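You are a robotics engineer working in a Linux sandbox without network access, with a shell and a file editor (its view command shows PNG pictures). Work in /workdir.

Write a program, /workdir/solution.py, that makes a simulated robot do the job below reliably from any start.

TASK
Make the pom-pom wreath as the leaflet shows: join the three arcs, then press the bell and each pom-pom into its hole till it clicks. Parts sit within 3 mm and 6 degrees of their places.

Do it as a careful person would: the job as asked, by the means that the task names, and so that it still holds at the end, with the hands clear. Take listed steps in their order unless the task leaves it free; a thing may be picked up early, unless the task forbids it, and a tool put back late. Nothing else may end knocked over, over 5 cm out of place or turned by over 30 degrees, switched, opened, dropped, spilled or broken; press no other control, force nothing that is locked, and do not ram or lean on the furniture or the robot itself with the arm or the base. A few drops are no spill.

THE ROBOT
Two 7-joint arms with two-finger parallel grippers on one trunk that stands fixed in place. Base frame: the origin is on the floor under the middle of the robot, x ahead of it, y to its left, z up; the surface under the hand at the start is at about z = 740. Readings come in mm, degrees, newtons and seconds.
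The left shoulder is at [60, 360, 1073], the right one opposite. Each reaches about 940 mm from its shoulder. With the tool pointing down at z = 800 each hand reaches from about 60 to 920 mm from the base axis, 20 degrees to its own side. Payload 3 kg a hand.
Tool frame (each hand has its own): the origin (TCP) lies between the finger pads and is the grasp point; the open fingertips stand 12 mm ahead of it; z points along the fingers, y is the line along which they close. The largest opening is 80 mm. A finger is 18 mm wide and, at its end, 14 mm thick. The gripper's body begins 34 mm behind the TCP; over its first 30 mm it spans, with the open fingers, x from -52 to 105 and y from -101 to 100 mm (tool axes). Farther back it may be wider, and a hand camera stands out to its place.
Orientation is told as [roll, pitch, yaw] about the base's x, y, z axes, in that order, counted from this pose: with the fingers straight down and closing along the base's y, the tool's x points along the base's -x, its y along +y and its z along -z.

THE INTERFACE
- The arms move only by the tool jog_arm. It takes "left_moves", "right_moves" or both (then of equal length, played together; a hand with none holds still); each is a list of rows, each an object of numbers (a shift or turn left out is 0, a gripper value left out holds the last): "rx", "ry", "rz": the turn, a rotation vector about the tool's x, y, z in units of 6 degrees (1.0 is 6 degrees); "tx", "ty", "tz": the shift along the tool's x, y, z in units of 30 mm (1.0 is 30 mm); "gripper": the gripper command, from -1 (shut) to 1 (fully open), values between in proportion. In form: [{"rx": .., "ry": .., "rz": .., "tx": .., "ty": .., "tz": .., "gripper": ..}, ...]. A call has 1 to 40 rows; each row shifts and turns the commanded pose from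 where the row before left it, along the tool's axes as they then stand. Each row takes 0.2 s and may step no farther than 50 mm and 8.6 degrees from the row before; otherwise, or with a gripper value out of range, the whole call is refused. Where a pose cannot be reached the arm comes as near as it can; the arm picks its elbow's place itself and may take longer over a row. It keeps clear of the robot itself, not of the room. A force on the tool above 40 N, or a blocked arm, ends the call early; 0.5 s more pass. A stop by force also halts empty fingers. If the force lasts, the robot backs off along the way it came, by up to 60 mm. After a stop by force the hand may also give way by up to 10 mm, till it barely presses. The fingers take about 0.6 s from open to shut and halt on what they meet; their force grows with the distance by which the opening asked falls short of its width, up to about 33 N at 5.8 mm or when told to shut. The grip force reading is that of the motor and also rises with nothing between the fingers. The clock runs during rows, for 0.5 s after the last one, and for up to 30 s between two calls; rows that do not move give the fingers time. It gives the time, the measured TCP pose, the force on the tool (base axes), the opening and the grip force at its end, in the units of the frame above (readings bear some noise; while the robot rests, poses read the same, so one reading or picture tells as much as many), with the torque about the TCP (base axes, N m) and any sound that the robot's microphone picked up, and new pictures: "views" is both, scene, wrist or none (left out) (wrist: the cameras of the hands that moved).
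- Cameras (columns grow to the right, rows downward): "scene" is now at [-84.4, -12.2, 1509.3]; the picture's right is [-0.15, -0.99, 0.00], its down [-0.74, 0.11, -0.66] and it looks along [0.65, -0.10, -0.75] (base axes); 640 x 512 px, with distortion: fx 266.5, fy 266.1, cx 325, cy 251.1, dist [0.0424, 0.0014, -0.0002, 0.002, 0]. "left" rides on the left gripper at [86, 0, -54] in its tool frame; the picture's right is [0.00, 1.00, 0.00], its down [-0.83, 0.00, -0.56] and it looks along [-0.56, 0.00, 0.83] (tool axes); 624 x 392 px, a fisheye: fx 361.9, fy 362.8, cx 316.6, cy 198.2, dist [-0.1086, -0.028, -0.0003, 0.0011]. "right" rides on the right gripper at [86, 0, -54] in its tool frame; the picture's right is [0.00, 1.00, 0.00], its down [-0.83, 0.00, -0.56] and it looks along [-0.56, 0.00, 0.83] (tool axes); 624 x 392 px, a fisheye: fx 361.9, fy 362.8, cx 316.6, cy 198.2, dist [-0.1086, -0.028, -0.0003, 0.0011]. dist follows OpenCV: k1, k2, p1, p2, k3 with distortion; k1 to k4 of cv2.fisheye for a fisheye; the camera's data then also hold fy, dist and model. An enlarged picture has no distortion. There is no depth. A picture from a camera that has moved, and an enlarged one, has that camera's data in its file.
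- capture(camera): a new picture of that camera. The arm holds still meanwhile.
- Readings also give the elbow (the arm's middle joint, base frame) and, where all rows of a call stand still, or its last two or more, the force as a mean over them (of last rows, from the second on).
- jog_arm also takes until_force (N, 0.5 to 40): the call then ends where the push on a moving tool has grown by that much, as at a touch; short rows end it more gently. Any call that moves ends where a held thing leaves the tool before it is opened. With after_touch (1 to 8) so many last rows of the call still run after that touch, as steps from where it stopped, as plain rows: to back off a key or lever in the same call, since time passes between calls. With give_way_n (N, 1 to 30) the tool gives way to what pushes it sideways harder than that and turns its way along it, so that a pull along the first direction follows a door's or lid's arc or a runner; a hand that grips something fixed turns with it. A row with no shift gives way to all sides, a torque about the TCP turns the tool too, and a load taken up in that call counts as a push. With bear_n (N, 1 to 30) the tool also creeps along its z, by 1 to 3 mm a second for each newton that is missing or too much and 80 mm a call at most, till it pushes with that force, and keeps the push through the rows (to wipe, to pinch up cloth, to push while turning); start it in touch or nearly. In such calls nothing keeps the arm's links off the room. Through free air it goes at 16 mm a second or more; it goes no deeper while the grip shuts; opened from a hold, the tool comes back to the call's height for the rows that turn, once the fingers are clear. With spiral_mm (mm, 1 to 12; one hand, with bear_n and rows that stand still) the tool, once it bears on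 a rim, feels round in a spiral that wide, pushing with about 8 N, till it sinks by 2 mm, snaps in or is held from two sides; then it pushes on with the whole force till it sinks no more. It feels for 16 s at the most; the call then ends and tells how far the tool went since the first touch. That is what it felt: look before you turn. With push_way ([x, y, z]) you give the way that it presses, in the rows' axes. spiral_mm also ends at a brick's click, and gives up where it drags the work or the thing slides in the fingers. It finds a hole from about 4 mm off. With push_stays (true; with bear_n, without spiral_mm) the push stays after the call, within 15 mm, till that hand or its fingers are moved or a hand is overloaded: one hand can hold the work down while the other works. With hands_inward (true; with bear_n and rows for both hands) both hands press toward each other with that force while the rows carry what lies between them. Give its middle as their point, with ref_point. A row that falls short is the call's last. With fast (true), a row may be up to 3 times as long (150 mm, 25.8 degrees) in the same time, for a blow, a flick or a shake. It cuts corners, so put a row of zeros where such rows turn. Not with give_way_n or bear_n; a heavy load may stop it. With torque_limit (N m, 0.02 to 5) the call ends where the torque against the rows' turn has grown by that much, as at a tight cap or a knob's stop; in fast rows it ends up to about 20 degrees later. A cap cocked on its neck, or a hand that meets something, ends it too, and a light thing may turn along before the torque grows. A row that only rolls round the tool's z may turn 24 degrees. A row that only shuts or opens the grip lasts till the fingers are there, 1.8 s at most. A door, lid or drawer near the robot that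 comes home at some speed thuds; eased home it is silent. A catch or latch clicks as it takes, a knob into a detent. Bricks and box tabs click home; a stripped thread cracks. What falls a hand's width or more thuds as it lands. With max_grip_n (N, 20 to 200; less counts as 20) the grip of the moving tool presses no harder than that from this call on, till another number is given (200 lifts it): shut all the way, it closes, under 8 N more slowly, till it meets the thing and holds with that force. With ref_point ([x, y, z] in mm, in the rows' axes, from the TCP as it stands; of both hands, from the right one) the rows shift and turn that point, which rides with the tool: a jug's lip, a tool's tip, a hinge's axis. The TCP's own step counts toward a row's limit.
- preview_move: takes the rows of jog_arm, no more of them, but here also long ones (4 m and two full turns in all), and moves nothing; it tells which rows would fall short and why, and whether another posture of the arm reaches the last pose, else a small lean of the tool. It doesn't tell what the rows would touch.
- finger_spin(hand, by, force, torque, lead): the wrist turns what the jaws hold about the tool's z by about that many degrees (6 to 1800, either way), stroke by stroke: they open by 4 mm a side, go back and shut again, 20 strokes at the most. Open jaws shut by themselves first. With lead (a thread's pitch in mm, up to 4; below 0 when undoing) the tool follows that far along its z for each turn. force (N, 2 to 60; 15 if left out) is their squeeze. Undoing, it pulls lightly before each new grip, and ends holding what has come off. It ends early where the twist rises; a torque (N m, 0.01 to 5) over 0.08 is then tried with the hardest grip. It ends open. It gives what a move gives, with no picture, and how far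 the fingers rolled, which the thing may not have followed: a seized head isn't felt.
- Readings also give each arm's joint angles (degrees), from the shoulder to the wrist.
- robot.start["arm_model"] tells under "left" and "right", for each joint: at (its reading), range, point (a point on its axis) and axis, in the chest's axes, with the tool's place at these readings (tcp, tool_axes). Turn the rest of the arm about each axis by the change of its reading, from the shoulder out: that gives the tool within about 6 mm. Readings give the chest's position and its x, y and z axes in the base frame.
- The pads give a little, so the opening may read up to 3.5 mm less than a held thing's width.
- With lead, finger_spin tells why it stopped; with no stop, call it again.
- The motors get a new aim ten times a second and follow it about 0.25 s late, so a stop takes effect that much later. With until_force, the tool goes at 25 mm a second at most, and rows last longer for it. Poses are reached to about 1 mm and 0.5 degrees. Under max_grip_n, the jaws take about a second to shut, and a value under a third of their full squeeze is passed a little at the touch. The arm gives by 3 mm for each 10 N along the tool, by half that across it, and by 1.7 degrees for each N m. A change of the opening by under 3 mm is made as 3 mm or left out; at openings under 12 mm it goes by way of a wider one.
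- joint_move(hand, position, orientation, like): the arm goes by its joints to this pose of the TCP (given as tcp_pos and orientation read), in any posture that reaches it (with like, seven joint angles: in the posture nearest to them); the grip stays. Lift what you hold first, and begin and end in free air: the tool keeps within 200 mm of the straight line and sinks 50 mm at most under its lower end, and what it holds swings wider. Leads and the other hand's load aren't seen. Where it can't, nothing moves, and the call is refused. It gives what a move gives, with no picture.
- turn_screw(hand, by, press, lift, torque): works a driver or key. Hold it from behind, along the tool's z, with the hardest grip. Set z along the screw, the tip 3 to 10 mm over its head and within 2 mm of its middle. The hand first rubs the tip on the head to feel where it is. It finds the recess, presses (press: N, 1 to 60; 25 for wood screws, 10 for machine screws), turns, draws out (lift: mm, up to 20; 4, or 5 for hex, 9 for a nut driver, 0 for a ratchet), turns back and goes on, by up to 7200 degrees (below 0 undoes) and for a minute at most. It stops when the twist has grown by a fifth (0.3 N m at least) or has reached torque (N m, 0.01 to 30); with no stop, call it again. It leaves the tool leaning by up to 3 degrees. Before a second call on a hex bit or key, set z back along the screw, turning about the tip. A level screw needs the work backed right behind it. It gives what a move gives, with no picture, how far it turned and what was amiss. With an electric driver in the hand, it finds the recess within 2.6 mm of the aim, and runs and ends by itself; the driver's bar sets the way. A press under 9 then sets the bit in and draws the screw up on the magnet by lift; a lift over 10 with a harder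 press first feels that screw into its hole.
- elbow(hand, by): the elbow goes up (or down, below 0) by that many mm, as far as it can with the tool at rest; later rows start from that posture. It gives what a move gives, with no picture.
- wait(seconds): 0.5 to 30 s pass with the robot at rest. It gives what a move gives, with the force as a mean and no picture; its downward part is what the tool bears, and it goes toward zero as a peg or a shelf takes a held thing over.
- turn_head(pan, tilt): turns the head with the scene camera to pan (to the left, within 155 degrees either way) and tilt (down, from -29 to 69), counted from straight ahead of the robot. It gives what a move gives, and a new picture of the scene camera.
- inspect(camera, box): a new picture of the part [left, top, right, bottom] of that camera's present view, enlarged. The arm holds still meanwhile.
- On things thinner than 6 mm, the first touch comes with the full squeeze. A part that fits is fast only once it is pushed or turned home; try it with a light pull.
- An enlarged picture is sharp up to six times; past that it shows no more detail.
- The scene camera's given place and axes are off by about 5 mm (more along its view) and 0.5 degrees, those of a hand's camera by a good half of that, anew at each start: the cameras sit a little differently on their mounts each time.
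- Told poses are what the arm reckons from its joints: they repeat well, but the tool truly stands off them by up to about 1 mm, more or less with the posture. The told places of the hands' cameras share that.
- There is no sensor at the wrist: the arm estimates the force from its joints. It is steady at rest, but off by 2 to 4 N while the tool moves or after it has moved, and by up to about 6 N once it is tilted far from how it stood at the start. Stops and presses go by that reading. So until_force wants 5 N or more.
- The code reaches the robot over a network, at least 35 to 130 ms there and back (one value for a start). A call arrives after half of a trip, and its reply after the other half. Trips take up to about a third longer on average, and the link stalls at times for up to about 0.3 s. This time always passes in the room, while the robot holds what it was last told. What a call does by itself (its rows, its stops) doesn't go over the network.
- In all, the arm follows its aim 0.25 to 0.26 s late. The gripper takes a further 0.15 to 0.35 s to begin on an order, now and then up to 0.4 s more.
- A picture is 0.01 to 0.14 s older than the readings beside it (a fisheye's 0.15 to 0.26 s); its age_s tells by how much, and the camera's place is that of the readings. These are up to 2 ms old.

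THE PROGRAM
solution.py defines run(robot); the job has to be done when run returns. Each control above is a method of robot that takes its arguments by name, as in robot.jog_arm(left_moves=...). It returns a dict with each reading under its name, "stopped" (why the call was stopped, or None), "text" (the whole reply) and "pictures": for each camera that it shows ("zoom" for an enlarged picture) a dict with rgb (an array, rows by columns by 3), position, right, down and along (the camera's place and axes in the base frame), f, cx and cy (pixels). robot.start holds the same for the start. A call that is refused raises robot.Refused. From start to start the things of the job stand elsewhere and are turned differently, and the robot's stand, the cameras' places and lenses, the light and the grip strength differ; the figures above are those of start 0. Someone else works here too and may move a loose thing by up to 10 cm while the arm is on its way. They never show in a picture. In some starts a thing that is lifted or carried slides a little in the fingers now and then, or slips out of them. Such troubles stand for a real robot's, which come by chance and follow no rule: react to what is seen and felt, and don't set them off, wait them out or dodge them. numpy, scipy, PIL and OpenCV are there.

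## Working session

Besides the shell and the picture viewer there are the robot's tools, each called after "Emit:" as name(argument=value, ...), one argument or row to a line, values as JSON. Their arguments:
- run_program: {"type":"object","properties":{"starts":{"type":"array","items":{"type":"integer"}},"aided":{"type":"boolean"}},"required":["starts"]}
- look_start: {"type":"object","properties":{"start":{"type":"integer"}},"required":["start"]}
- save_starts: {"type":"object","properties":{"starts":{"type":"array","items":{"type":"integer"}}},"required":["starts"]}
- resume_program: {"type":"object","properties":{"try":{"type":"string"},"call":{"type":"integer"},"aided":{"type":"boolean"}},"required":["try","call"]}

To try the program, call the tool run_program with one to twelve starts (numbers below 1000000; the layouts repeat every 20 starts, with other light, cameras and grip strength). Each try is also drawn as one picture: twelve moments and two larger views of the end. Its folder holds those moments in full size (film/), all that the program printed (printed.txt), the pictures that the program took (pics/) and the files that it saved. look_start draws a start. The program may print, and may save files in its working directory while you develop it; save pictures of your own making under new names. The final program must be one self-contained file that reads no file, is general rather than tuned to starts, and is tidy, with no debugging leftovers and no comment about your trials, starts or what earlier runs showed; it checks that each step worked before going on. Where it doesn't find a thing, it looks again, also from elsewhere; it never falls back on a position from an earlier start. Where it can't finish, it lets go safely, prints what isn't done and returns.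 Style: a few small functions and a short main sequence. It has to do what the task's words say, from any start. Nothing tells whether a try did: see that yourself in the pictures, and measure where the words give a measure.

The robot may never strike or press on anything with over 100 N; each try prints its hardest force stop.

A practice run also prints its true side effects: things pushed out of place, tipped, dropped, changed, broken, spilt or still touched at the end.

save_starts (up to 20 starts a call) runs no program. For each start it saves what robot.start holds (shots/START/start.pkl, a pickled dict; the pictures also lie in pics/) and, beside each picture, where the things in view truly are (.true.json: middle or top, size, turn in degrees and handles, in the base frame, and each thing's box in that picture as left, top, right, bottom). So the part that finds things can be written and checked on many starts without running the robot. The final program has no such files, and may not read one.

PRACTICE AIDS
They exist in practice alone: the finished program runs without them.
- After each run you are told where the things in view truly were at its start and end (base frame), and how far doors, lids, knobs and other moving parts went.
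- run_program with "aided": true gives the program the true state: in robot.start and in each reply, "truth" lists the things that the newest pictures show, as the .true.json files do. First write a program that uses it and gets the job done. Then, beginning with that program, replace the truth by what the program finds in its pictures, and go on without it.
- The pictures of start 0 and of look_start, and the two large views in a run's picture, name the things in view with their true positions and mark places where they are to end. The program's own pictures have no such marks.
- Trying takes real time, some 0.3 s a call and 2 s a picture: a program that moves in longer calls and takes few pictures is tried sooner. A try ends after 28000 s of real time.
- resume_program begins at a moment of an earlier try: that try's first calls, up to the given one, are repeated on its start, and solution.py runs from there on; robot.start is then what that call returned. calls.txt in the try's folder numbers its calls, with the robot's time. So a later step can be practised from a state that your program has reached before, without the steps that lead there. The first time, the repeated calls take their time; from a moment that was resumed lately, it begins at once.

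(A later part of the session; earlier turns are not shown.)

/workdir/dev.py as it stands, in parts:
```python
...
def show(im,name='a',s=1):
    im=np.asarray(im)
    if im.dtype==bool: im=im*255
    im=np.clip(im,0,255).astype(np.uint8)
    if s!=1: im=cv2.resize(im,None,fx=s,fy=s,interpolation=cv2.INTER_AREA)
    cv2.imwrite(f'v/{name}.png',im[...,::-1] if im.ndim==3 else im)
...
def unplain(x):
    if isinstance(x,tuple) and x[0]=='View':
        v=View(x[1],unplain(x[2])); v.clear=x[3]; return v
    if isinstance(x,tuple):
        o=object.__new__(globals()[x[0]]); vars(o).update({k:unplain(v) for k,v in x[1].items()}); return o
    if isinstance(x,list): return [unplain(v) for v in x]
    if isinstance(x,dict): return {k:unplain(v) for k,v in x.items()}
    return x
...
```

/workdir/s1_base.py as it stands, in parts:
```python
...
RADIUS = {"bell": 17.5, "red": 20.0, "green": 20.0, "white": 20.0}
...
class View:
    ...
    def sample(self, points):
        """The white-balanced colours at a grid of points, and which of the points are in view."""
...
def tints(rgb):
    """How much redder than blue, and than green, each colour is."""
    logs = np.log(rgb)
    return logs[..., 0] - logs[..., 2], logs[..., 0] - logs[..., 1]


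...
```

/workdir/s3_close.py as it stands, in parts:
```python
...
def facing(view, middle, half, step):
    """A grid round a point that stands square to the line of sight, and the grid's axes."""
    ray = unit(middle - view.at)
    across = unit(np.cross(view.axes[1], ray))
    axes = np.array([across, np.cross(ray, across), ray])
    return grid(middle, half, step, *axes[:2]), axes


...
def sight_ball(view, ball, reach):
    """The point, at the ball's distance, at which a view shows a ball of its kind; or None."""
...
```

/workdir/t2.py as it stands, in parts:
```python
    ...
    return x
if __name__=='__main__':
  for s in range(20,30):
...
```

```bash
cd /workdir && cat devlog.py dev.py build.sh resume.py t18.py
```

```text
# ================= DEV ONLY =================
import pickle, time, traceback, os, zlib
np.set_printoptions(precision=1, suppress=True, linewidth=200)
LOG = open('log.txt', 'w'); TILES = []; G = {}
def L(*a):
    print('%6.1f c%d' % (G['rig'].state['time_s'], G.get('calls', 0)), *a, file=LOG, flush=True)
def tile(view, b, text, half=42, step=0.6):
    P, ax = facing(view, b.at, half, step); rgb, seen = view.sample(P); im = np.ascontiguousarray(np.clip(rgb*np.where(seen,1,.75)[...,None], 0, 255).astype(np.uint8)); n = len(im)//2; D = np.linalg.norm(b.at-view.at)
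    for a in range(0,360,20): cv2.ellipse(im, (n*16, n*16), (int(b.radius/step*16),)*2,0,a,a+6, (0, 0, 255), 1, cv2.LINE_AA, 4)
    m = b.peg*(b.radius+12)@ax.T; m = m[:2]*D/(D+m[2])/step
    cv2.circle(im, (int(round(n+m[1])), int(round(n+m[0]))), 1, (0, 160, 0) if b.peg_is_sure else (255, 0, 255), -1)
    cv2.putText(im, text, (2, 11), 0, .38, (255, 255, 0), 1); cv2.putText(im, '%.0f' % G['rig'].state['time_s'], (2, 136), 0, .38, (255, 255, 0), 1)
    TILES.append(im)
def save_tiles():
    if TILES:
        T = TILES+[TILES[0]*0]*(-len(TILES) % 10)
        cv2.imwrite('tiles.png', np.vstack([np.hstack(T[i:i+10]) for i in range(0, len(T), 10)])[..., ::-1])
def wrap(name, after=None, before=None):
    f = globals()[name]
    def g(*a, **k):
        if before: before(*a, **k)
        G['in'] = G.get('in', []) + [name]
        try: r = f(*a, **k)
        finally: G['in'] = G['in'][:-1]
        if after: after(r, *a, **k)
        return r
    globals()[name] = g
def eul(p): return Rotation.from_matrix(p.axes@tool_axes(0).T).as_euler('xyz', degrees=True)
def el(b): return np.degrees(np.arcsin(b.peg[2]))
def dump(tag, *things):
    pickle.dump(plain(things), open('d_%s_%04d_c%d.pkl' % (tag, G['rig'].state['time_s'], G.get('calls', 0)), 'wb'))
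def plain(x):
    if isinstance(x, View): return ('View', dict(x.picture), plain(x.camera), x.clear)
    if isinstance(x, (Ball, Arc, Pose, Scene, Camera)): return (type(x).__name__, {k: plain(v) for k, v in vars(x).items()})
    if isinstance(x, (list, tuple)): return [plain(v) for v in x]
    if isinstance(x, dict): return {k: plain(v) for k, v in x.items()}
    return x
def b_obs(ball, view, scene, reach):
    G['was'] = ball.at.copy(), ball.peg.copy()
    if reach > 20: G['pre'] = plain((ball, view, scene.wood_heights().astype(np.uint16)))
def a_obs(r, ball, view, scene, reach):
    if reach > 20:
        L('  observe', ball.kind, r, ball.at, 'moved', ball.at-G['was'][0], 'peg %.0f el %.0f' % (bearing(ball.peg), el(ball)), 'turned %.0f' % np.degrees(np.arccos(np.clip(ball.peg@G['was'][1], -1, 1))), ball.peg_is_sure, '%.0f' % np.max(ball.evidence))
        tile(view, ball, 'obs el%.0f z%.0f' % (el(ball), ball.at[2]) if r else 'NOT SEEN')
        tr = [x for x in G['rig'].state.get('truth', []) if ball.kind in x['name'] and np.linalg.norm(x['centre']-ball.at) < 20]
        if tr: L('     truth', tr[0]['centre'], 'el', tr[0]['tilt']-90, 'err', ball.at+6*ball.peg-tr[0]['centre'])
        if tr or not r or not ball.peg_is_sure: open('d_obs_%04d.pkz' % G['rig'].state['time_s'], 'wb').write(zlib.compress(pickle.dumps(G['pre']+[tr]), 1))
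wrap('observe', a_obs, b_obs)
def a_sight(r, view, ball, reach):
    if G['in'][-1:] == ['hand_over']:
        L('  taker sees', None if r is None else (r-ball.at)); tile(view, ball if r is None else replace(ball, at=r), 'take' if r is not None else 'take NONE'); dump('take', view, ball)
wrap('sight_ball', a_sight)
def a_tip(r, view, ball):
    h = [h for h in HANDS if G['rig'].cameras[h] is view.camera][0]; inv = G['rig'].pose(h).inverse(); dump('tip', view, ball, G['rig'].pose(h))
    if r is None: L('  tip NONE'); tile(view, ball, 'tip NONE'); return
    L('  tip', h, inv.to_base(r), 'off', inv.to_base(r)-inv.to_base(ball.tip)); tile(view, replace(ball, at=ball.at+r-ball.tip), 'tip')
wrap('find_tip', a_tip)
def a_fit(r, view, frame, count, *a, **k):
    f, shown = r; hs = ARC_FRAME_HOLES[:4*count]; m = hs[shown].mean(0) if len(shown) else hs.mean(0)
    L('  fit', ''.join(G['in'][-1:]), count, shown, 'moved', f.to_base(m)-frame.to_base(m), Rotation.from_matrix(f.axes@frame.axes.T).as_rotvec(degrees=True))
    if 'find_hole' not in G['in']: dump('fit', view, frame, count)
wrap('fit_frame', a_fit)
wrap('grasp', lambda r, rig, plan, thing, *width: L('  grasped', plan.hand, r.at, eul(r), 'err', r.at-plan.poses[0].at, 'w', rig.opening(plan.hand), 'cost %.0f' % plan.cost))
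def a_survey(r, rig, scene, sway):
    L('survey', [(np.round(a.centre[:2]).tolist(), round(float(a.angle)), a.count, a.has_loop) for a in scene.all_arcs()], ' '.join('%s%d,%d%s' % (b.kind[0], *b.at[:2], '' if b.peg_is_sure else '?') for b in scene.balls))
    dump('scene', scene, [rig.cameras[h] for h in HANDS])
wrap('survey', a_survey)
wrap('choose_site', lambda r, *a: L('site', r.centre, r.angle))
for n in ('lay_hanger', 'join_arc', 'hand_over', 'stand_clear', 'carry_arc', 'find_hole', 'look_at_ring', 'look_at_arc'):
    wrap(n, before=(lambda *a, n=n, **k: L(n)) if n in ('lay_hanger', 'join_arc', 'stand_clear', 'carry_arc') else None)
wrap('join_arc', before=lambda rig, scene: dump('state', scene, [rig.cameras[h] for h in HANDS]))
def b_lower(rig, hand, pose): G['seat'] = pose
wrap('lower_arc', before=b_lower)
wrap('fit_ball', before=lambda rig, scene, kind, k: (L('fit_ball', kind, k), dump('state', scene, [rig.cameras[h] for h in HANDS]), save_tiles()))
wrap('lay_ball_aside', before=lambda rig, scene, b: L(' aside', b.kind, b.at, 'el %.0f' % el(b), b.peg_is_sure))
def b_press(rig, hand, pose): G['seat'] = pose; G['hand'] = hand
wrap('press', lambda r, rig, hand, pose: (L('  press', r, 'yaw %.0f' % eul(pose)[2]), G.__setitem__('miss', G.get('miss', 0)+(not r))), b_press)
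_jog = Rig.jog
def jog(self, rows, **o):
    G['calls'] = G.get('calls', 0)+1
    r = _jog(self, rows, **o); s = self.state
    extra = ['touch' if 'changed by as much' in l else l[:150] for l in s['text'].split('\n') if not l.startswith(('left_', 'right_', 'chest', 'head', 'time_s')) and 'joints allow' not in l and l.strip() and 'picture' not in l and 'stops so far' not in l]
    h = list(rows)[0]; where = G['in'][-1] if G.get('in') else ''
    if (extra or s['stopped'] or where == 'lower_arc' or where == 'press') and not (extra == ['touch'] and where == 'lay_ball_aside'):
        L('   jog', where, h, (self.pose(h).at-G['seat'].at) if where in ('press', 'lower_arc') else self.pose(h).at, Rotation.from_matrix(self.pose(h).axes@G['seat'].axes.T).as_rotvec(degrees=True) if where in ('press', 'lower_arc') else '', 'F', s[h+'_ft_force'], 'w', s[h+'_grip_width'], extra or s['stopped'] or '')
    J = G.setdefault('joints', []); J.append([s['time_s']]+list(s['left_joint angles'])+list(s['right_joint angles'])+list(s['left_elbow'])+list(s['right_elbow']))
    return r
Rig.jog = jog
_unwind = Rig.unwind
def unwind(self, hand):
    G['calls'] = G.get('calls', 0)+1; was = self.state[hand+'_joint angles'][:3]; _unwind(self, hand)
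    if abs(was[2]) > 60 or self.strayed(hand) > 15 or self.state['stopped']: L('  unwind', hand, was, self.state[hand+'_joint angles'][:3], self.state['stopped'] or '')
Rig.unwind = unwind
_init = Rig.__init__
def init(self, robot): _init(self, robot); G['rig'] = self
Rig.__init__ = init
_sb = Setback.__init__
def sbinit(self, *a):
    _sb(self, *a); L('SETBACK', *a, G.get('in')); G['nsb'] = G.get('nsb', 0)+1
    if G['nsb'] > int(DEV_MAX_SETBACKS): raise SystemError('too many setbacks: %s' % a)
Setback.__init__ = sbinit
def unplain(x):
    if isinstance(x, tuple):
        o = object.__new__(globals()[x[0]]); vars(o).update({k: unplain(v) for k, v in x[1].items()}); return o
    if isinstance(x, list): return [unplain(v) for v in x]
    if isinstance(x, dict): return {k: unplain(v) for k, v in x.items()}
    return x
if 'RESUME' in globals():
    import base64, zlib
    _scene, _cams = unplain(pickle.loads(zlib.decompress(base64.b64decode(RESUME))))
    if _scene.ring: _scene.site = _scene.ring
    for k, v in vars(Scene()).items(): vars(_scene).setdefault(k, v)
    _Scene, _survey, _stand = Scene, survey, stand_clear
    def init2(self, robot): init(self, robot); self.cameras = dict(zip(HANDS, _cams)); G['calls'] = RESUME_CALL
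    Rig.__init__ = init2
    def survey(rig, scene, sway):
        if scene.fixed is None:
            vars(scene).update(vars(_scene))
            if 'EXPERIMENT' in globals(): EXPERIMENT(rig, scene); raise SystemError('too many setbacks: experiment over')
        else: _survey(rig, scene, sway)
_run = run
def run(robot):
    try: _run(robot)
    except Exception:
        e = traceback.format_exc(); L(e.splitlines()[-1] if 'too many setb' in e else e); print(e.splitlines()[-1][:150])
    finally:
        save_tiles(); np.save('joints.npy', np.array(G.get('joints', []))); print('time', G['rig'].state['time_s'], 'misses', G.get('miss', 0))
# offline helpers
import glob, json, time, pickle, sys
import camlib
from camlib import truth
for _f in sorted(glob.glob('s[1-7]_*.py')): exec(compile(open(_f).read(),_f,'exec'))
def show(im,name='a',s=1):
    im=np.asarray(im)
    if im.dtype==bool: im=im*255
    im=np.clip(im,0,255).astype(np.uint8)
    if s!=1: im=cv2.resize(im,None,fx=s,fy=s,interpolation=cv2.INTER_AREA)
    cv2.imwrite(f'v/{name}.png',im[...,::-1] if im.ndim==3 else im)
MOUNT=np.array([[0,1,0],[-0.8275,0,-0.5615],[-0.5615,0,0.8275]])
def toolpose(p):
    A=np.array([p['right'],p['down'],p['along']]); R=A.T@MOUNT
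    return Pose(p['position']-R@np.array([86,0,-54.]),R)
def finger_corners(pose,width):
    out=[]
    for s in (1,-1):
        for (y0,y1),(z0,z1) in (((0,15),(-6,13)),((0,28),(-36,-2))):
            out.append(pose.to_base(np.array([[x,s*(width/2+y),z] for x in (-13,13) for y in (y0-3,y1+3) for z in (z0,z1+3)])))
    return out
def load_survey(run,n=12):
    cams={h:Camera() for h in HANDS}
    return [View(p,cams[p['cam']],finger_corners(toolpose(p),2)) for p in camlib.survey(run)[:n]],cams
def true_balls(s):
    out=[]
    for t in truth(s):
        k=[k for k in RADIUS if k in t['name']]
        if k and ('pom' in t['name'] or 'bell' in t['name']):
            tl=np.radians(t['tilt']); d=heading(t['yaw'])*np.sin(tl)-UP*np.cos(tl)
            out.append(Ball(k[0],np.array(t['centre'])-6*d,d))
    return out
def true_arcs(s):
    out=[]
    for t in truth(s):
        if 'arc' in t['name']:
            h='hanger' in t['name']; a=t['yaw']+90
            out.append(Arc(at_height(np.array(t['centre'])-(79.25 if h else 69.75)*heading(a),ARC_TOP),a,1,h))
    return out
def true_blocks(s):
    return [(np.array(t['centre']),t['yaw']) for t in truth(s) if 'block' in t['name']]
COL={'bell':(220,180,0),'red':(220,0,0),'green':(0,130,0),'white':(255,255,255)}
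def px(p,k=0.5): return np.rint(np.stack([(600-p[...,1])*k,(1000-p[...,0])*k],-1)).astype(np.int32)
def plot(s,k=0.5):
    im=np.full((int(800*k),int(1200*k),3),150,np.uint8)
    for c,yaw in true_blocks(s):
        cv2.fillPoly(im,[px(c+np.array([60*a*heading(yaw)+92.5*b*heading(yaw+90) for a,b in((1,1),(1,-1),(-1,-1),(-1,1))]),k)],(160,120,60))
    for a in true_arcs(s):
        cv2.fillPoly(im,[px(a.outline(),k)],(230,190,130))
        if a.has_loop: cv2.fillPoly(im,[px(a.loop(),k)],(220,0,0))
    for b in true_balls(s):
        cv2.circle(im,tuple(px(b.at,k).tolist()),int(b.radius*k),COL[b.kind],-1); cv2.line(im,tuple(px(b.at,k).tolist()),tuple(px(b.at+32*b.peg,k).tolist()),(0,0,0),2)
    cv2.putText(im,str(s),(5,20),0,.7,(0,0,0),2)
    return im
def calibrated(s):
    V,cams=load_survey(f'010_start{s}')
    for h,(a,b,c) in pickle.load(open(f'v/cal{s}.pkl','rb')).items(): cams[h].shift,cams[h].twist,cams[h].grey=a,b,c
    return V
def draw_scene(sc):
    H=sc.heights(); im=np.dstack([np.clip(60+(H-TABLE)*3,0,255),np.clip(60+(H-TABLE)*1.5,0,255),np.clip(60+(H-TABLE)*.7,0,255)]).astype(np.uint8)
    c=lambda p:tuple(np.rint(to_cells(p)[::-1]).astype(int).tolist())
    for b in sc.balls:
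        cv2.circle(im,c(b.at),6,COL[b.kind],-1)
        if b.peg is not None: cv2.line(im,c(b.at),c(b.at+32*b.peg),(0,255,255) if b.peg_is_sure else (0,0,255),1)
    for a in sc.all_arcs():
        if a.has_loop: cv2.fillPoly(im,[np.rint(to_cells(a.loop())[:,::-1]).astype(np.int32)],(255,0,255))
    return im[::-1,::-1]
def ball_tile(view,b,half=40,step=0.6):
    P,ax=facing(view,b.at,half,step); rgb,_=view.sample(P); im=np.ascontiguousarray(np.clip(rgb,0,255).astype(np.uint8)); n=len(im)//2; D=np.linalg.norm(b.at-view.at)
    cv2.circle(im,(n*16,n*16),int(b.radius/step*16),(0,0,255),1,cv2.LINE_AA,4)
    if b.peg is not None:
        m=b.peg*(b.radius+12)@ax.T; m=m[:2]*D/(D+m[2])/step
        cv2.circle(im,(int(n+m[1]),int(n+m[0])),3,(0,255,0) if b.peg_is_sure else (255,0,255),-1)
        cv2.putText(im,'%d z%.0f %d'%(np.degrees(np.arcsin(b.peg[2])),b.at[2],np.max(b.evidence)),(2,12),0,.42,(255,255,0),1)
    return im
def unplain(x):
    if isinstance(x,tuple) and x[0]=='View':
        v=View(x[1],unplain(x[2])); v.clear=x[3]; return v
    if isinstance(x,tuple):
        o=object.__new__(globals()[x[0]]); vars(o).update({k:unplain(v) for k,v in x[1].items()}); return o
    if isinstance(x,list): return [unplain(v) for v in x]
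    if isinstance(x,dict): return {k:unplain(v) for k,v in x.items()}
    return x
def undump(run,name): return unplain(pickle.load(open(glob.glob(f'runs/{run}*/d_{name}*.pkl')[0],'rb')))
def fit_pic(view,frame,count,**k):
    im=np.ascontiguousarray(view.picture['rgb']*np.where(view.clear,1,.7)[...,None]).astype(np.uint8); H=ARC_FRAME_HOLES[:4*count]
    f,shown=fit_frame(view,frame,count,**k)
    for p in view.project(frame.to_base(H)): cv2.circle(im,tuple(np.rint(p).astype(int).tolist()),2,(0,0,255),-1)
    for i,p in enumerate(view.project(f.to_base(H))): cv2.circle(im,tuple(np.rint(p).astype(int).tolist()),12,(0,255,0) if i in shown else (255,0,0),1)
    return im
np.set_printoptions(precision=2, suppress=True, linewidth=200)
def survey_of(run,first=0):
    sc,cams=undump(run,'scene'); cams=dict(zip(HANDS,cams))
    V=[View(p,cams[p['cam']],finger_corners(toolpose(p),2)) for p in camlib.survey(run)[first:first+12]]
    return V,sc
def layers_pic(V):
    high,_=fuse(V,BLOCK_TOP,3.0); low,seen=fuse(V,746,0.5)
    a=np.dstack([128+200*low[0],128+200*low[1],128+100*low[2]]); b=np.dstack([255*is_wood(*low[:2]),255*is_wood(*high[:2]),255*(low[1]>0.35)])
    return np.vstack([a[::-1,::-1],b[::-1,::-1]])
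#!/bin/sh
# build.sh            -> final program
# build.sh N [exp.py] -> program with dev logging, stops after N setbacks
if [ -n "$1" ]; then (cat s[1-7]_*.py; echo "DEV_MAX_SETBACKS = $1"; [ -n "$2" ] && cat $2; cat devlog.py) > solution.py; else cat s[1-7]_*.py > solution.py; fi
python3 -m py_compile solution.py && wc -l solution.py
# resume.py RUN CALL MAXSETBACKS [exp.py]: builds solution.py that goes on from a dumped state
import sys,glob,zlib,base64,os
f=glob.glob(f'runs/{sys.argv[1]}*/d_state_*_c{sys.argv[2]}.pkl') or glob.glob(f'runs/{sys.argv[1]}*/d_scene_*_c{sys.argv[2]}.pkl')
t='RESUME = %r\nRESUME_CALL = %s\n'%(base64.b64encode(zlib.compress(open(f[0],'rb').read())),sys.argv[2])
if len(sys.argv)>4: t+=open(sys.argv[4]).read()
open('/tmp/res.py','w').write(t); os.system(f'./build.sh {sys.argv[3]} /tmp/res.py')
from dev import *
ims=[]
for n in sys.argv[2:]:
    v,f,c=undump(sys.argv[1],'fit_*_c'+n)
    ims.append(fit_pic(v,f,c))
ims+=[ims[0]*0]*(len(ims)%2)
show(np.vstack([np.hstack(ims[i:i+2]) for i in range(0,len(ims),2)]))
```

```bash
cd /workdir && ls runs/027_start48 | head -5; grep -v '^ *[0-9.]* c[0-9]*    jog press' runs/027_start48/log.txt | cut -c1-170 | head -190
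```

```text
calls.txt
d_fit_0152_c51.pkl
d_fit_0169_c61.pkl
d_fit_0179_c65.pkl
d_fit_0183_c67.pkl
   0.0 c0 stand_clear
  27.5 c13 survey [([365.0, 226.0], 304, 1, False), ([601.0, 113.0], 16, 1, False), ([581.0, -104.0], 94, 1, False)] b471,-248 r617,-78 r756,450 g539,509 g705,85 g665,-26
  27.5 c13 lay_hanger
  27.5 c13 site [410.  80. 752.] 30
  27.5 c13  aside green [705.6  85.2 771.7] el -1 True
  58.1 c15   observe green True [706.1  85.6 771.7] moved [ 0.5  0.4 -0. ] peg -36 el -1 turned 0 True 156
  58.1 c15      truth [711.0, 80.0, 772.0] el 0 err [-0.   2.1 -0.4]
  65.0 c19   grasped left [705.1  85.9 773. ] [ -0.2  -0.3 -40.1] err [-1.   0.3  0.3] w 38.9 cost -9
  72.4 c23 SETBACK it is not clear which arc has the loop ['lay_hanger']
  72.4 c23 stand_clear
  80.2 c26   unwind left [53.8, -31.8, -74.6] [-22.2, -7.1, -2.3] 
 108.1 c39 survey [([603.0, 113.0], 16, 1, True), ([365.0, 226.0], 304, 1, False), ([581.0, -104.0], 94, 1, False)] b471,-248 r617,-78 r756,451 g539,509? g665,-266 g290,-
 108.1 c39 lay_hanger
 108.1 c39 site [410.  80. 752.] 270
 108.1 c39  aside white [465.9 -38.6 762.3] el -8 True
 134.4 c41   observe white True [467.1 -36.5 762.4] moved [1.2 2.2 0. ] peg 179 el -11 turned 3 True 670
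 134.4 c41      truth [458.0, -39.0, 760.0] el 0 err [3.2 2.6 1.3]
 141.1 c45   grasped left [467.1 -36.7 763.1] [  0.1   0.  -19.9] err [-0.  -0.2 -0.3] w 38.5 cost -9
 148.4 c49 carry_arc
 152.0 c51   fit look_at_arc 1 [0 1 2 3] moved [-0.8 -0.6 -0. ] [-0.   0.1 -0.5]
 158.5 c55   grasped left [678.8 156.7 753.9] [ -0.2  -0.4 -60.7] err [ 0.5  0.7 -0.1] w 44.3 cost -8
 169.0 c61   fit look_at_arc 1 [0 1 2 3] moved [-0.5  1.3 -0.3] [ 0.1  0.  -1.3]
 169.0 c61 join_arc
 179.4 c65   fit look_at_ring 1 [0 1 2 3] moved [-0.9 -0.3  0.3] [ 0. -0.  0.]
 183.6 c67   fit look_at_arc 1 [0 1 2 3] moved [0.3 0.9 0.6] [ 0.  -0.   0.7]
 190.1 c71   grasped right [415.1 153.7 754.3] [-0.   0.1 34.8] err [ 0.6 -0.3  0.3] w 44.3 cost -10
 194.6 c73   fit join_arc 1 [1 2 3] moved [-0.   0.3  0.3] [-0.1 -0.  -0.4]
 195.9 c74    jog lower_arc right [ 0.2 -0.5 14.9] [-0.1  0.3 -0.3] F [-1.4, -3.1, -0.6] w 44.3 
 198.5 c75    jog lower_arc right [ 0.8  0.5 -0.1] [-0.   0.2 -0.3] F [-0.1, -1.6, 1.8] w 44.3 ['touch']
 203.1 c79   fit look_at_ring 2 [0 1 2 3 4 5 6 7] moved [0.2 0.3 0.7] [ 0.1 -0.3 -0. ]
 203.1 c79 join_arc
 203.1 c79  aside red [617.7 -78.4 759.9] el -27 True
 210.4 c82   observe red True [618.6 -78.6 760.2] moved [ 0.9 -0.2  0.3] peg 157 el -28 turned 3 True 507
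 210.4 c82      truth [612.0, -77.0, 757.0] el -26 err [1.7 0.5 0.4]
 217.2 c86   grasped left [620.2 -75.3 766.5] [-15.1 -25.3 -89.7] err [-0.2  0.4  0.2] w 38.5 cost 6
 224.8 c90  aside white [534.6 -49.3 772. ] el 15 False
 234.1 c94   observe white True [537.4 -39.8 772. ] moved [2.8 9.5 0. ] peg 83 el -21 turned 92 False 0
 234.1 c94      truth [539.0, -34.0, 772.0] el 0 err [-1.  -0.3 -2.1]
 240.7 c98   grasped right [537.4 -39.7 772.6] [ 0.   0.2 79.8] err [ 0.   0.1 -0.4] w 38.5 cost -11
 252.7 c105   fit look_at_ring 2 [0 1 2 3 4 5 6 7] moved [ 1.1  0.4 -0. ] [-0.3 -0.2  0.1]
 255.9 c107   fit look_at_arc 1 [0 1 2 3] moved [-1.8 -0.8 -0.2] [-0.1 -0.1  0.7]
 262.5 c111   grasped left [572.4 -16.7 754.2] [   0.2    0.  -175.6] err [-0.4  0.1  0.2] w 44.3 cost -9
 266.4 c113   fit join_arc 1 [1 2 3] moved [-0.3  0.4 -0.1] [ 0.1 -0.2 -0.6]
 267.6 c114    jog lower_arc left [-0.3 -0.2 14.5] [-0.3  0.3  0.2] F [-2.0, 0.4, 1.7] w 44.3 
 270.2 c115    jog lower_arc left [ 0.3 -0.2  0.8] [0.  0.1 0.1] F [-2.0, 0.3, 1.5] w 44.3 ['touch']
 276.4 c119   fit look_at_ring 3 [ 0  1  2  3  4  5  6  7  8  9 10 11] moved [ 0.5 -0.2  0.2] [ 0.1 -0.1 -0. ]
 276.4 c119 fit_ball bell 0
 276.4 c119  aside bell [ 471.1 -248.7  757.8] el -1 True
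 282.6 c122   observe bell True [ 470.7 -248.6  758. ] moved [-0.4  0.   0.2] peg -71 el 3 turned 4 True 882
 282.6 c122      truth [473.0, -256.0, 758.0] el 0 err [-0.4  1.7  0.4]
 289.3 c126   grasped right [ 471.2 -248.6  758.5] [  0.2   0.1 100.2] err [ 0.5  0.  -0.5] w 33.5 cost -10
 300.2 c132   observe bell True [ 475.6 -288.3  757.5] moved [ 1.6 -2.3 -0.5] peg -173 el 4 turned 6 True 626
 300.2 c132      truth [469.0, -290.0, 758.0] el 0 err [ 0.7  1.  -0.1]
 306.3 c136   grasped right [ 444.5 -292.4  759.1] [0.  0.  6.6] err [-0.3 -0.5 -0.4] w 4.3 cost -10
 313.4 c139   taker sees [ 1.3 -0.1  0.4]
 326.9 c147   tip left [ 2.4  1.5 27.7] off [-2.2  1.5 -2. ]
 329.3 c149   fit find_hole 3 [0 1 2 4 5 6 7] moved [0.5 0.8 0.1] [0.1 0.2 0.1]
 334.7 c152   press True yaw -16
 337.5 c155 fit_ball red 4
 341.1 c157   observe red True [608.4 167.4 760. ] moved [ 0.4  1.4 -0.5] peg 134 el -1 turned 2 True 640
 341.1 c157      truth [603.0, 171.0, 760.0] el 0 err [ 1.2  0.6 -0.1]
 347.2 c161   grasped left [585.2 191.6 761.7] [ -0.1   0.2 -45.5] err [ 0.3  0.3 -0.3] w 4.3 cost -11
 353.5 c164   taker sees [-1.3  0.   0.4]
 365.7 c170   unwind left [-115.5, 73.2, 97.8] [-25.8, -7.5, 1.6] 
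 368.9 c172   tip right [ 3.9  0.1 31.1] off [-1.1  0.1 -1. ]
 371.2 c174   fit find_hole 3 [ 4  5  6  8  9 10 11] moved [-2.1 -0.9  0.5] [-0.   0.2  0.3]
 378.9 c179   press False yaw 104
 383.3 c183   tip right [ 3.5 -0.  31.6] off [ 0.  -0.1  0. ]
 385.7 c185   fit find_hole 3 [ 4  5  6  8  9 10 11] moved [0.9 0.4 0.7] [-0.   0.4  0.3]
 391.3 c188   press True yaw 105
 394.3 c191 fit_ball red 8
 404.1 c194   observe red True [756.1 451.5 760.3] moved [-0.4  0.4  0.8] peg -95 el 0 turned 4 True 940
 404.1 c194      truth [756.0, 443.0, 760.0] el 0 err [-0.5  2.5  0.3]
 410.1 c198   grasped left [753.5 418.5 761.8] [ 0.2  0.1 85. ] err [ 0.4  0.4 -0.5] w 4.3 cost -9
 419.2 c201   taker sees [-1.   0.   0.1]
 434.5 c209   tip right [ 5.   1.4 32.2] off [0.  1.4 0. ]
 436.9 c211   fit find_hole 3 [ 0  4  5  7 10 11] moved [ 0.5 -0.4  0.9] [ 0.  -0.2 -0.5]
 442.4 c214   press True yaw 44
 445.3 c217 fit_ball green 2
 449.5 c219   observe green True [ 665.1 -266.4  759.9] moved [-0.1 -0.1 -0.2] peg 166 el -2 turned 2 True 845
 449.5 c219      truth [658.0, -265.0, 760.0] el 0 err [ 1.3  0.1 -0.3]
 455.5 c223   grasped right [ 632.6 -258.   761.8] [  0.1  -0.3 -14. ] err [ 0.   0.2 -0.1] w 4.3 cost -1
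 463.2 c226   taker sees [ 1.2 -0.1  0.5]
 474.9 c233   tip left [ 5.2 -0.5 32.3] off [ 0.2 -0.5  0.1]
 477.2 c235   fit find_hole 3 [0 1 3 8 9] moved [ 2.3  0.3 -0. ] [ 0.  -0.1 -0.5]
 482.6 c238   press True yaw -136
 485.4 c241 fit_ball green 6
 489.6 c243   observe green True [ 290.8 -102.9  759.6] moved [0.  0.6 0.2] peg -29 el 0 turned 4 True 867
 489.6 c243      truth [297.0, -107.0, 760.0] el 0 err [-1.   1.1 -0.4]
 495.7 c247   grasped left [ 320.2 -119.4  761.4] [ -0.1  -0.3 150.4] err [ 0.3  0.  -0.2] w 4.7 cost -10
 503.6 c250   taker sees [-0.8  0.1  0.6]
 518.1 c258   tip right [ 3.9  0.1 31.1] off [-1.1  0.1 -1. ]
 520.7 c260   fit find_hole 3 [ 3  4  8  9 11] moved [-1.5 -0.3  0.5] [ 0.1 -0.1  0.1]
 526.3 c263   press True yaw 164
 529.4 c266 fit_ball green 10
 540.1 c270   observe green True [539.8 510.8 759.6] moved [ 0.6  1.1 -0.3] peg 138 el -2 turned 23 True 567
 540.1 c270      truth [534.0, 514.0, 760.0] el 0 err [ 1.3  0.8 -0.7]
 542.9 c272   observe green True [539.9 510.4 759.6] moved [ 0.1 -0.3  0.1] peg 137 el -6 turned 4 True 1179
 542.9 c272      truth [534.0, 514.0, 760.0] el 0 err [ 1.5  0.5 -1. ]
 548.9 c276   grasped left [515.  533.5 762. ] [ -0.1   0.  -42.4] err [-0.2  0.4  0.4] w 4.3 cost -11
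 555.9 c279   taker sees [-1.3  0.1  1. ]
 568.0 c286   tip right [ 3.5  0.  30.7] off [-1.5  0.  -1.4]
 570.3 c288   fit find_hole 3 [ 5  8  9 11] moved [0.4 0.4 0.8] [-0.  -0.1 -0.1]
 575.9 c291   press True yaw 104
 579.0 c294 fit_ball white 1
 584.0 c296   observe white True [ 719.8 -274.4  759.4] moved [ 0.9  0.1 -1.5] peg 34 el 4 turned 10 True 814
 584.0 c296      truth [725.0, -271.0, 760.0] el 0 err [-0.2 -0.  -0.2]
 584.0 c296  aside white [ 719.8 -274.4  759.4] el 4 True
 591.0 c298   observe white True [ 720.2 -274.2  760.1] moved [0.4 0.2 0.7] peg 34 el 3 turned 0 True 812
 591.0 c298      truth [725.0, -271.0, 760.0] el 0 err [0.2 0.2 0.5]
 597.7 c302   grasped right [ 720.5 -273.9  761. ] [ 0.1  0.  30.1] err [ 0.3  0.3 -0.1] w 38.9 cost -10
 612.7 c308   observe white True [ 477.7 -285.   760. ] moved [ 3.7  1.  -0.5] peg 153 el 2 turned 3 True 685
 612.7 c308      truth [472.0, -283.0, 760.0] el 0 err [0.3 0.8 0.2]
 618.7 c312   grasped right [ 448.1 -269.6  761.7] [  0.1   0.  -26.9] err [ 0.3  0.1 -0.3] w 4.7 cost -10
 626.6 c315   taker sees [ 3.4 -0.1 -0.9]
 642.2 c323   tip left [ 3.8 -0.9 31. ] off [-1.2 -0.9 -1.1]
 644.5 c325   fit find_hole 3 [ 1  3  9 11] moved [ 2.   1.2 -0.2] [ 0.2  0.1 -0.4]
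 650.1 c328   press True yaw -167
 653.2 c331 fit_ball white 3
 658.5 c333   observe white True [445.6 309.2 760. ] moved [-2.4  1.2 -0.5] peg 142 el -17 turned 16 True 507
 658.5 c333      truth [437.0, 314.0, 760.0] el 0 err [ 4.  -1.3 -1.7]
 658.5 c333  aside white [445.6 309.2 760. ] el -17 True
 661.1 c335   observe white True [445.5 309.3 760.4] moved [-0.   0.2  0.4] peg 142 el -19 turned 2 True 1003
 661.1 c335      truth [437.0, 314.0, 760.0] el 0 err [ 4.1 -1.2 -1.6]
 667.9 c339   grasped left [446.1 309.3 761.3] [  0.3   0.2 -40. ] err [ 0.6 -0.  -0.1] w 37.8 cost -10
 677.7 c345   observe white True [491.1 284.6 760. ] moved [ 1.1  0.6 -0.5] peg 90 el 22 turned 21 True 774
 677.7 c345      truth [491.0, 291.0, 763.0] el 27 err [ 0.1 -0.8 -0.7]
 683.9 c349   grasped left [491.2 315.2 774.6] [  0.   22.1 -89.7] err [0.2 0.3 0. ] w 5.0 cost -11
 689.8 c352   taker sees None
 701.0 c359   tip right [ 3.   0.8 30.2] off [-2.   0.8 -1.9]
 703.3 c361   fit find_hole 3 [ 5  7 11] moved [-0.3 -1.2  0.5] [0.  0.1 0.6]
 708.8 c364   press True yaw 74
 711.9 c367 fit_ball white 5
 719.8 c370   observe white True [622.9 280.5 763.9] moved [1.6 1.6 4.3] peg -175 el -17 turned 13 True 523
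 719.8 c370      truth [613.0, 277.0, 760.0] el 0 err [4.2 3.1 2.1]
 719.8 c370  aside white [622.9 280.5 763.9] el -17 True
 722.3 c372   observe white True [617.4 279.5 760. ] moved [-5.5 -1.1 -3.9] peg -179 el 11 turned 28 True 613
 722.3 c372      truth [613.0, 277.0, 760.0] el 0 err [-1.5  2.4  1.1]
 729.0 c376   grasped left [617.4 279.9 760.7] [ 0.4 -0.2 -0.3] err [-0.   0.4 -0.3] w 38.5 cost -10
 739.6 c382   observe white True [581.1 278.7 760. ] moved [-0.9 -3.3 -0.5] peg 91 el 7 turned 6 True 644
 739.6 c382      truth [580.0, 283.0, 760.0] el 0 err [1.  1.7 0.7]
 745.7 c386   grasped left [580.6 312.  762. ] [  0.2  -0.1 -88.6] err [ 0.3 -0.2 -0. ] w 4.7 cost -11
 751.1 c389   taker sees None
 763.9 c395   unwind left [-127.3, 28.5, 106.7] [-25.0, -7.2, 0.9] 
 767.6 c397   tip right [ 3.2 -0.2 30.3] off [-1.8 -0.2 -1.8]
 770.0 c399   fit find_hole 3 [3 5 9] moved [ 0.2 -0.1  0.7] [-0.  -0.1  0.3]
 777.7 c404   press False yaw 134
 782.3 c408   tip right [ 3.2  0.1 30.3] off [0.  0.3 0. ]
 784.6 c410   fit find_hole 3 [3 5 9] moved [1.1 1.1 1. ] [-0. -0. -0.]
 790.0 c413   press True yaw 134
 793.1 c416 fit_ball white 7
 803.7 c420   observe white True [532.3 211.4 758.3] moved [-1.5  1.  -1.9] peg -179 el 24 turned 4 True 872
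 803.7 c420      truth [526.0, 210.0, 763.0] el 27 err [ 0.8  1.3 -2.3]
 809.7 c424   grasped left [502.2 210.7 773.9] [-0.1 23.5  1.4] err [-0.3 -0.1  0.2] w 5.0 cost -11
 816.9 c427   taker sees None
 832.4 c435   tip right [ 3.8  1.  31. ] off [-1.2  1.  -1.1]
 834.8 c437   fit find_hole 3 [11] moved [3.4 1.6 0.1] [0. 0. 0.]
 839.1 c439   press True yaw 14
 842.0 c442 fit_ball white 9
 842.0 c442  aside white [472.3 412.5 764. ] el -15 True
 854.3 c446   observe white True [470.6 414.6 761.1] moved [-1.6  2.2 -2.9] peg -126 el -9 turned 10 True 543
 854.3 c446      truth [464.0, 406.0, 760.0] el 0 err [3.1 3.9 0.2]
 861.1 c450   grasped left [470.4 415.  761.7] [-0.   0.1  9.9] err [-0.2  0.4 -0.4] w 38.9 cost -7
 872.2 c456   observe white True [541.6 287.7 760. ] moved [ 1.6  5.7 -0.5] peg 168 el -15 turned 15 False 533
 872.2 c456      truth [530.0, 288.0, 760.0] el 0 err [ 5.9  0.9 -1.6]
 878.6 c458   observe white True [539.9 287.6 762.7] moved [-1.7 -0.   2.7] peg 168 el -15 turned 0 False 533
 878.6 c458      truth [530.0, 288.0, 760.0] el 0 err [4.2 0.8 1.1]
 887.6 c460   observe white True [539.  287.4 762.2] moved [-0.9 -0.2 -0.5] peg 167 el -2 turned 14 True 542
 887.6 c460      truth [530.0, 288.0, 760.0] el 0 err [3.1 0.8 2. ]
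 892.6 c462   observe white True [539.5 287.7 762.6] moved [0.5 0.3 0.5] peg 167 el -10 turned 9 False 959
 892.6 c462      truth [530.0, 288.0, 760.0] el 0 err [3.7 1.1 1.5]
 892.6 c462  aside white [539.5 287.7 762.6] el -10 False
 896.0 c464   observe white True [539.4 287.8 762.4] moved [-0.1  0.1 -0.2] peg 167 el -9 turned 2 True 1378
 896.0 c464      truth [530.0, 288.0, 760.0] el 0 err [3.6 1.1 1.5]
 903.2 c468   grasped left [539.8 288.2 763.5] [  0.    0.1 -20.3] err [0.4 0.4 0.1] w 38.5 cost -10
 912.2 c474   observe white True [540.6 284.3 760. ] moved [-1.4  2.3 -0.5] peg 157 el -17 turned 18 True 525
 912.2 c474      truth [530.0, 286.0, 760.0] el 0 err [ 5.3  0.5 -1.7]
 912.2 c474  aside white [540.6 284.3 760. ] el -17 True
 914.8 c476   observe white True [540.4 284.6 761.2] moved [-0.3  0.3  1.2] peg 157 el -16 turned 0 True 1033
 914.8 c476      truth [530.0, 286.0, 760.0] el 0 err [ 5.1  0.8 -0.5]
 921.5 c480   grasped left [540.7 284.9 762.3] [  0.1   0.2 -19.6] err [0.3 0.3 0.1] w 38.2 cost -10
 932.0 c486   observe white True [544.8 288.2 760. ] moved [ 2.8  6.2 -0.5] peg 86 el 18 turned 20 True 703
 932.0 c486      truth [544.0, 293.0, 762.0] el 14 err [ 1.2  0.8 -0.1]
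 938.2 c490   grasped left [547.5 319.  772. ] [  0.2  18.1 -94.6] err [ 0.3 -0.2 -0.4] w 4.7 cost -11
 944.1 c493   taker sees None
 956.1 c499   unwind left [-125.2, 34.2, 104.6] [-26.2, -7.4, 1.7] 
 959.2 c501   tip right [ 3.8  1.1 31. ] off [-1.2  1.1 -1.1]
 961.6 c503   fit find_hole 3 [9] moved [-0.1  2.4  0. ] [0. 0. 0.]
 968.3 c507   press True yaw 74
 971.4 c510 fit_ball white 11
```

```bash
cd /workdir && cat > t19.py <<'EOF'
from dev import *
import zlib
def white_cases():
    out=[]
    for f in sorted(glob.glob('runs/0*/d_obs_*.pkz')):
        d=pickle.loads(zlib.decompress(open(f,'rb').read()))
        if len(d)<4 or not d[3]: continue
        b,v,w=unplain(d[:3]); t=d[3][0]
        out.append((f[5:8]+f[14:16]+'_'+f[-8:-4],b,v,w.astype(float),t))
    return out
if __name__=='__main__':
    C=white_cases(); print(len(C),[ (k,sum(c[1].kind==k for c in C)) for k in RADIUS]); print(C[0][4])
    T=[]
    for name,b,v,w,t in C:
        if b.kind!='white': continue
        p=sight_ball(v,b,30)
        if p is None: p=b.at
        P,ax=facing(v,p,34,0.35); rgb,seen=v.sample(P); im=np.ascontiguousarray(np.clip((rgb-60)*1.45,0,255).astype(np.uint8)); n=len(im)//2
        for a in range(0,360,20): cv2.ellipse(im,(n*16,n*16),(int(20/.35*16),)*2,0,a,a+3,(0,0,255),1,cv2.LINE_AA,4)
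        cv2.putText(im,name[3:],(2,11),0,.4,(255,255,0),1); T.append(im)
    print(len(T))
    k=int(sys.argv[1]); T=T[k:k+42]; T+=[T[0]*0]*(-len(T)%7)
    show(np.vstack([np.hstack(T[i:i+7]) for i in range(0,len(T),7)]))
EOF
python3 t19.py 0
```

```text
64 [('bell', 4), ('red', 7), ('green', 12), ('white', 41)]
{'name': 'wreath bell', 'centre': [669.0, -192.0, 770.0], 'size': [35.0, 35.0, 47.0], 'yaw': 21.0, 'tilt': 90, 'foot_top_z': [752.0, 787.0]}
41
```

View /workdir/v/a.png

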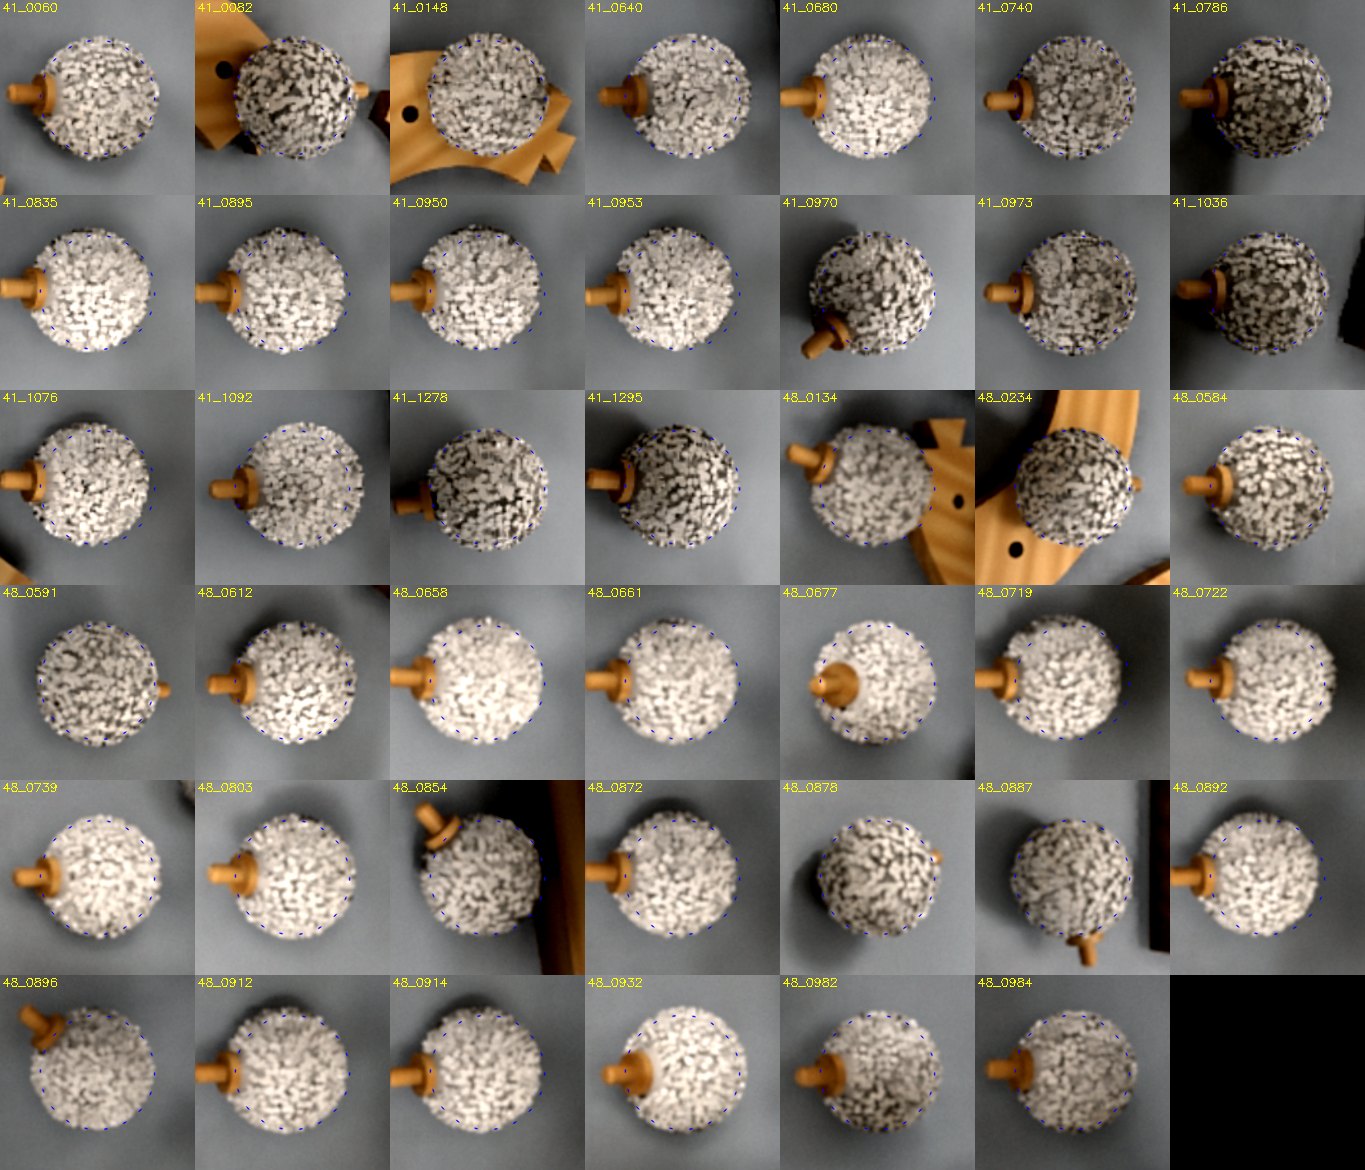

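```bash
cd /workdir && cat > t20.py <<'EOF'
from t19 import *
C=white_cases()
T=[]
for name,b,v,w,t in C:
    if b.kind!='white': continue
    p=sight_ball(v,b,30)
    P,ax=facing(v,p,34,0.5); rgb,seen=v.sample(P)
    logs=np.log(rgb.mean(-1)+10)
    fine=abs(cv2.GaussianBlur(logs,(0,0),0.7)-cv2.GaussianBlur(logs,(0,0),1.4))
    warm,red=tints(cv2.GaussianBlur(rgb,(0,0),1.0))
    T.append(np.hstack([np.dstack([fine*255/0.012]*3),np.dstack([128+warm*800,128+red*800,128+0*red])]))
T=T[::2][:20]
show(np.vstack([np.hstack(T[i:i+4]) for i in range(0,len(T),4)]),s=1.2)
EOF
python3 t20.py
```

```text
(no output)
```

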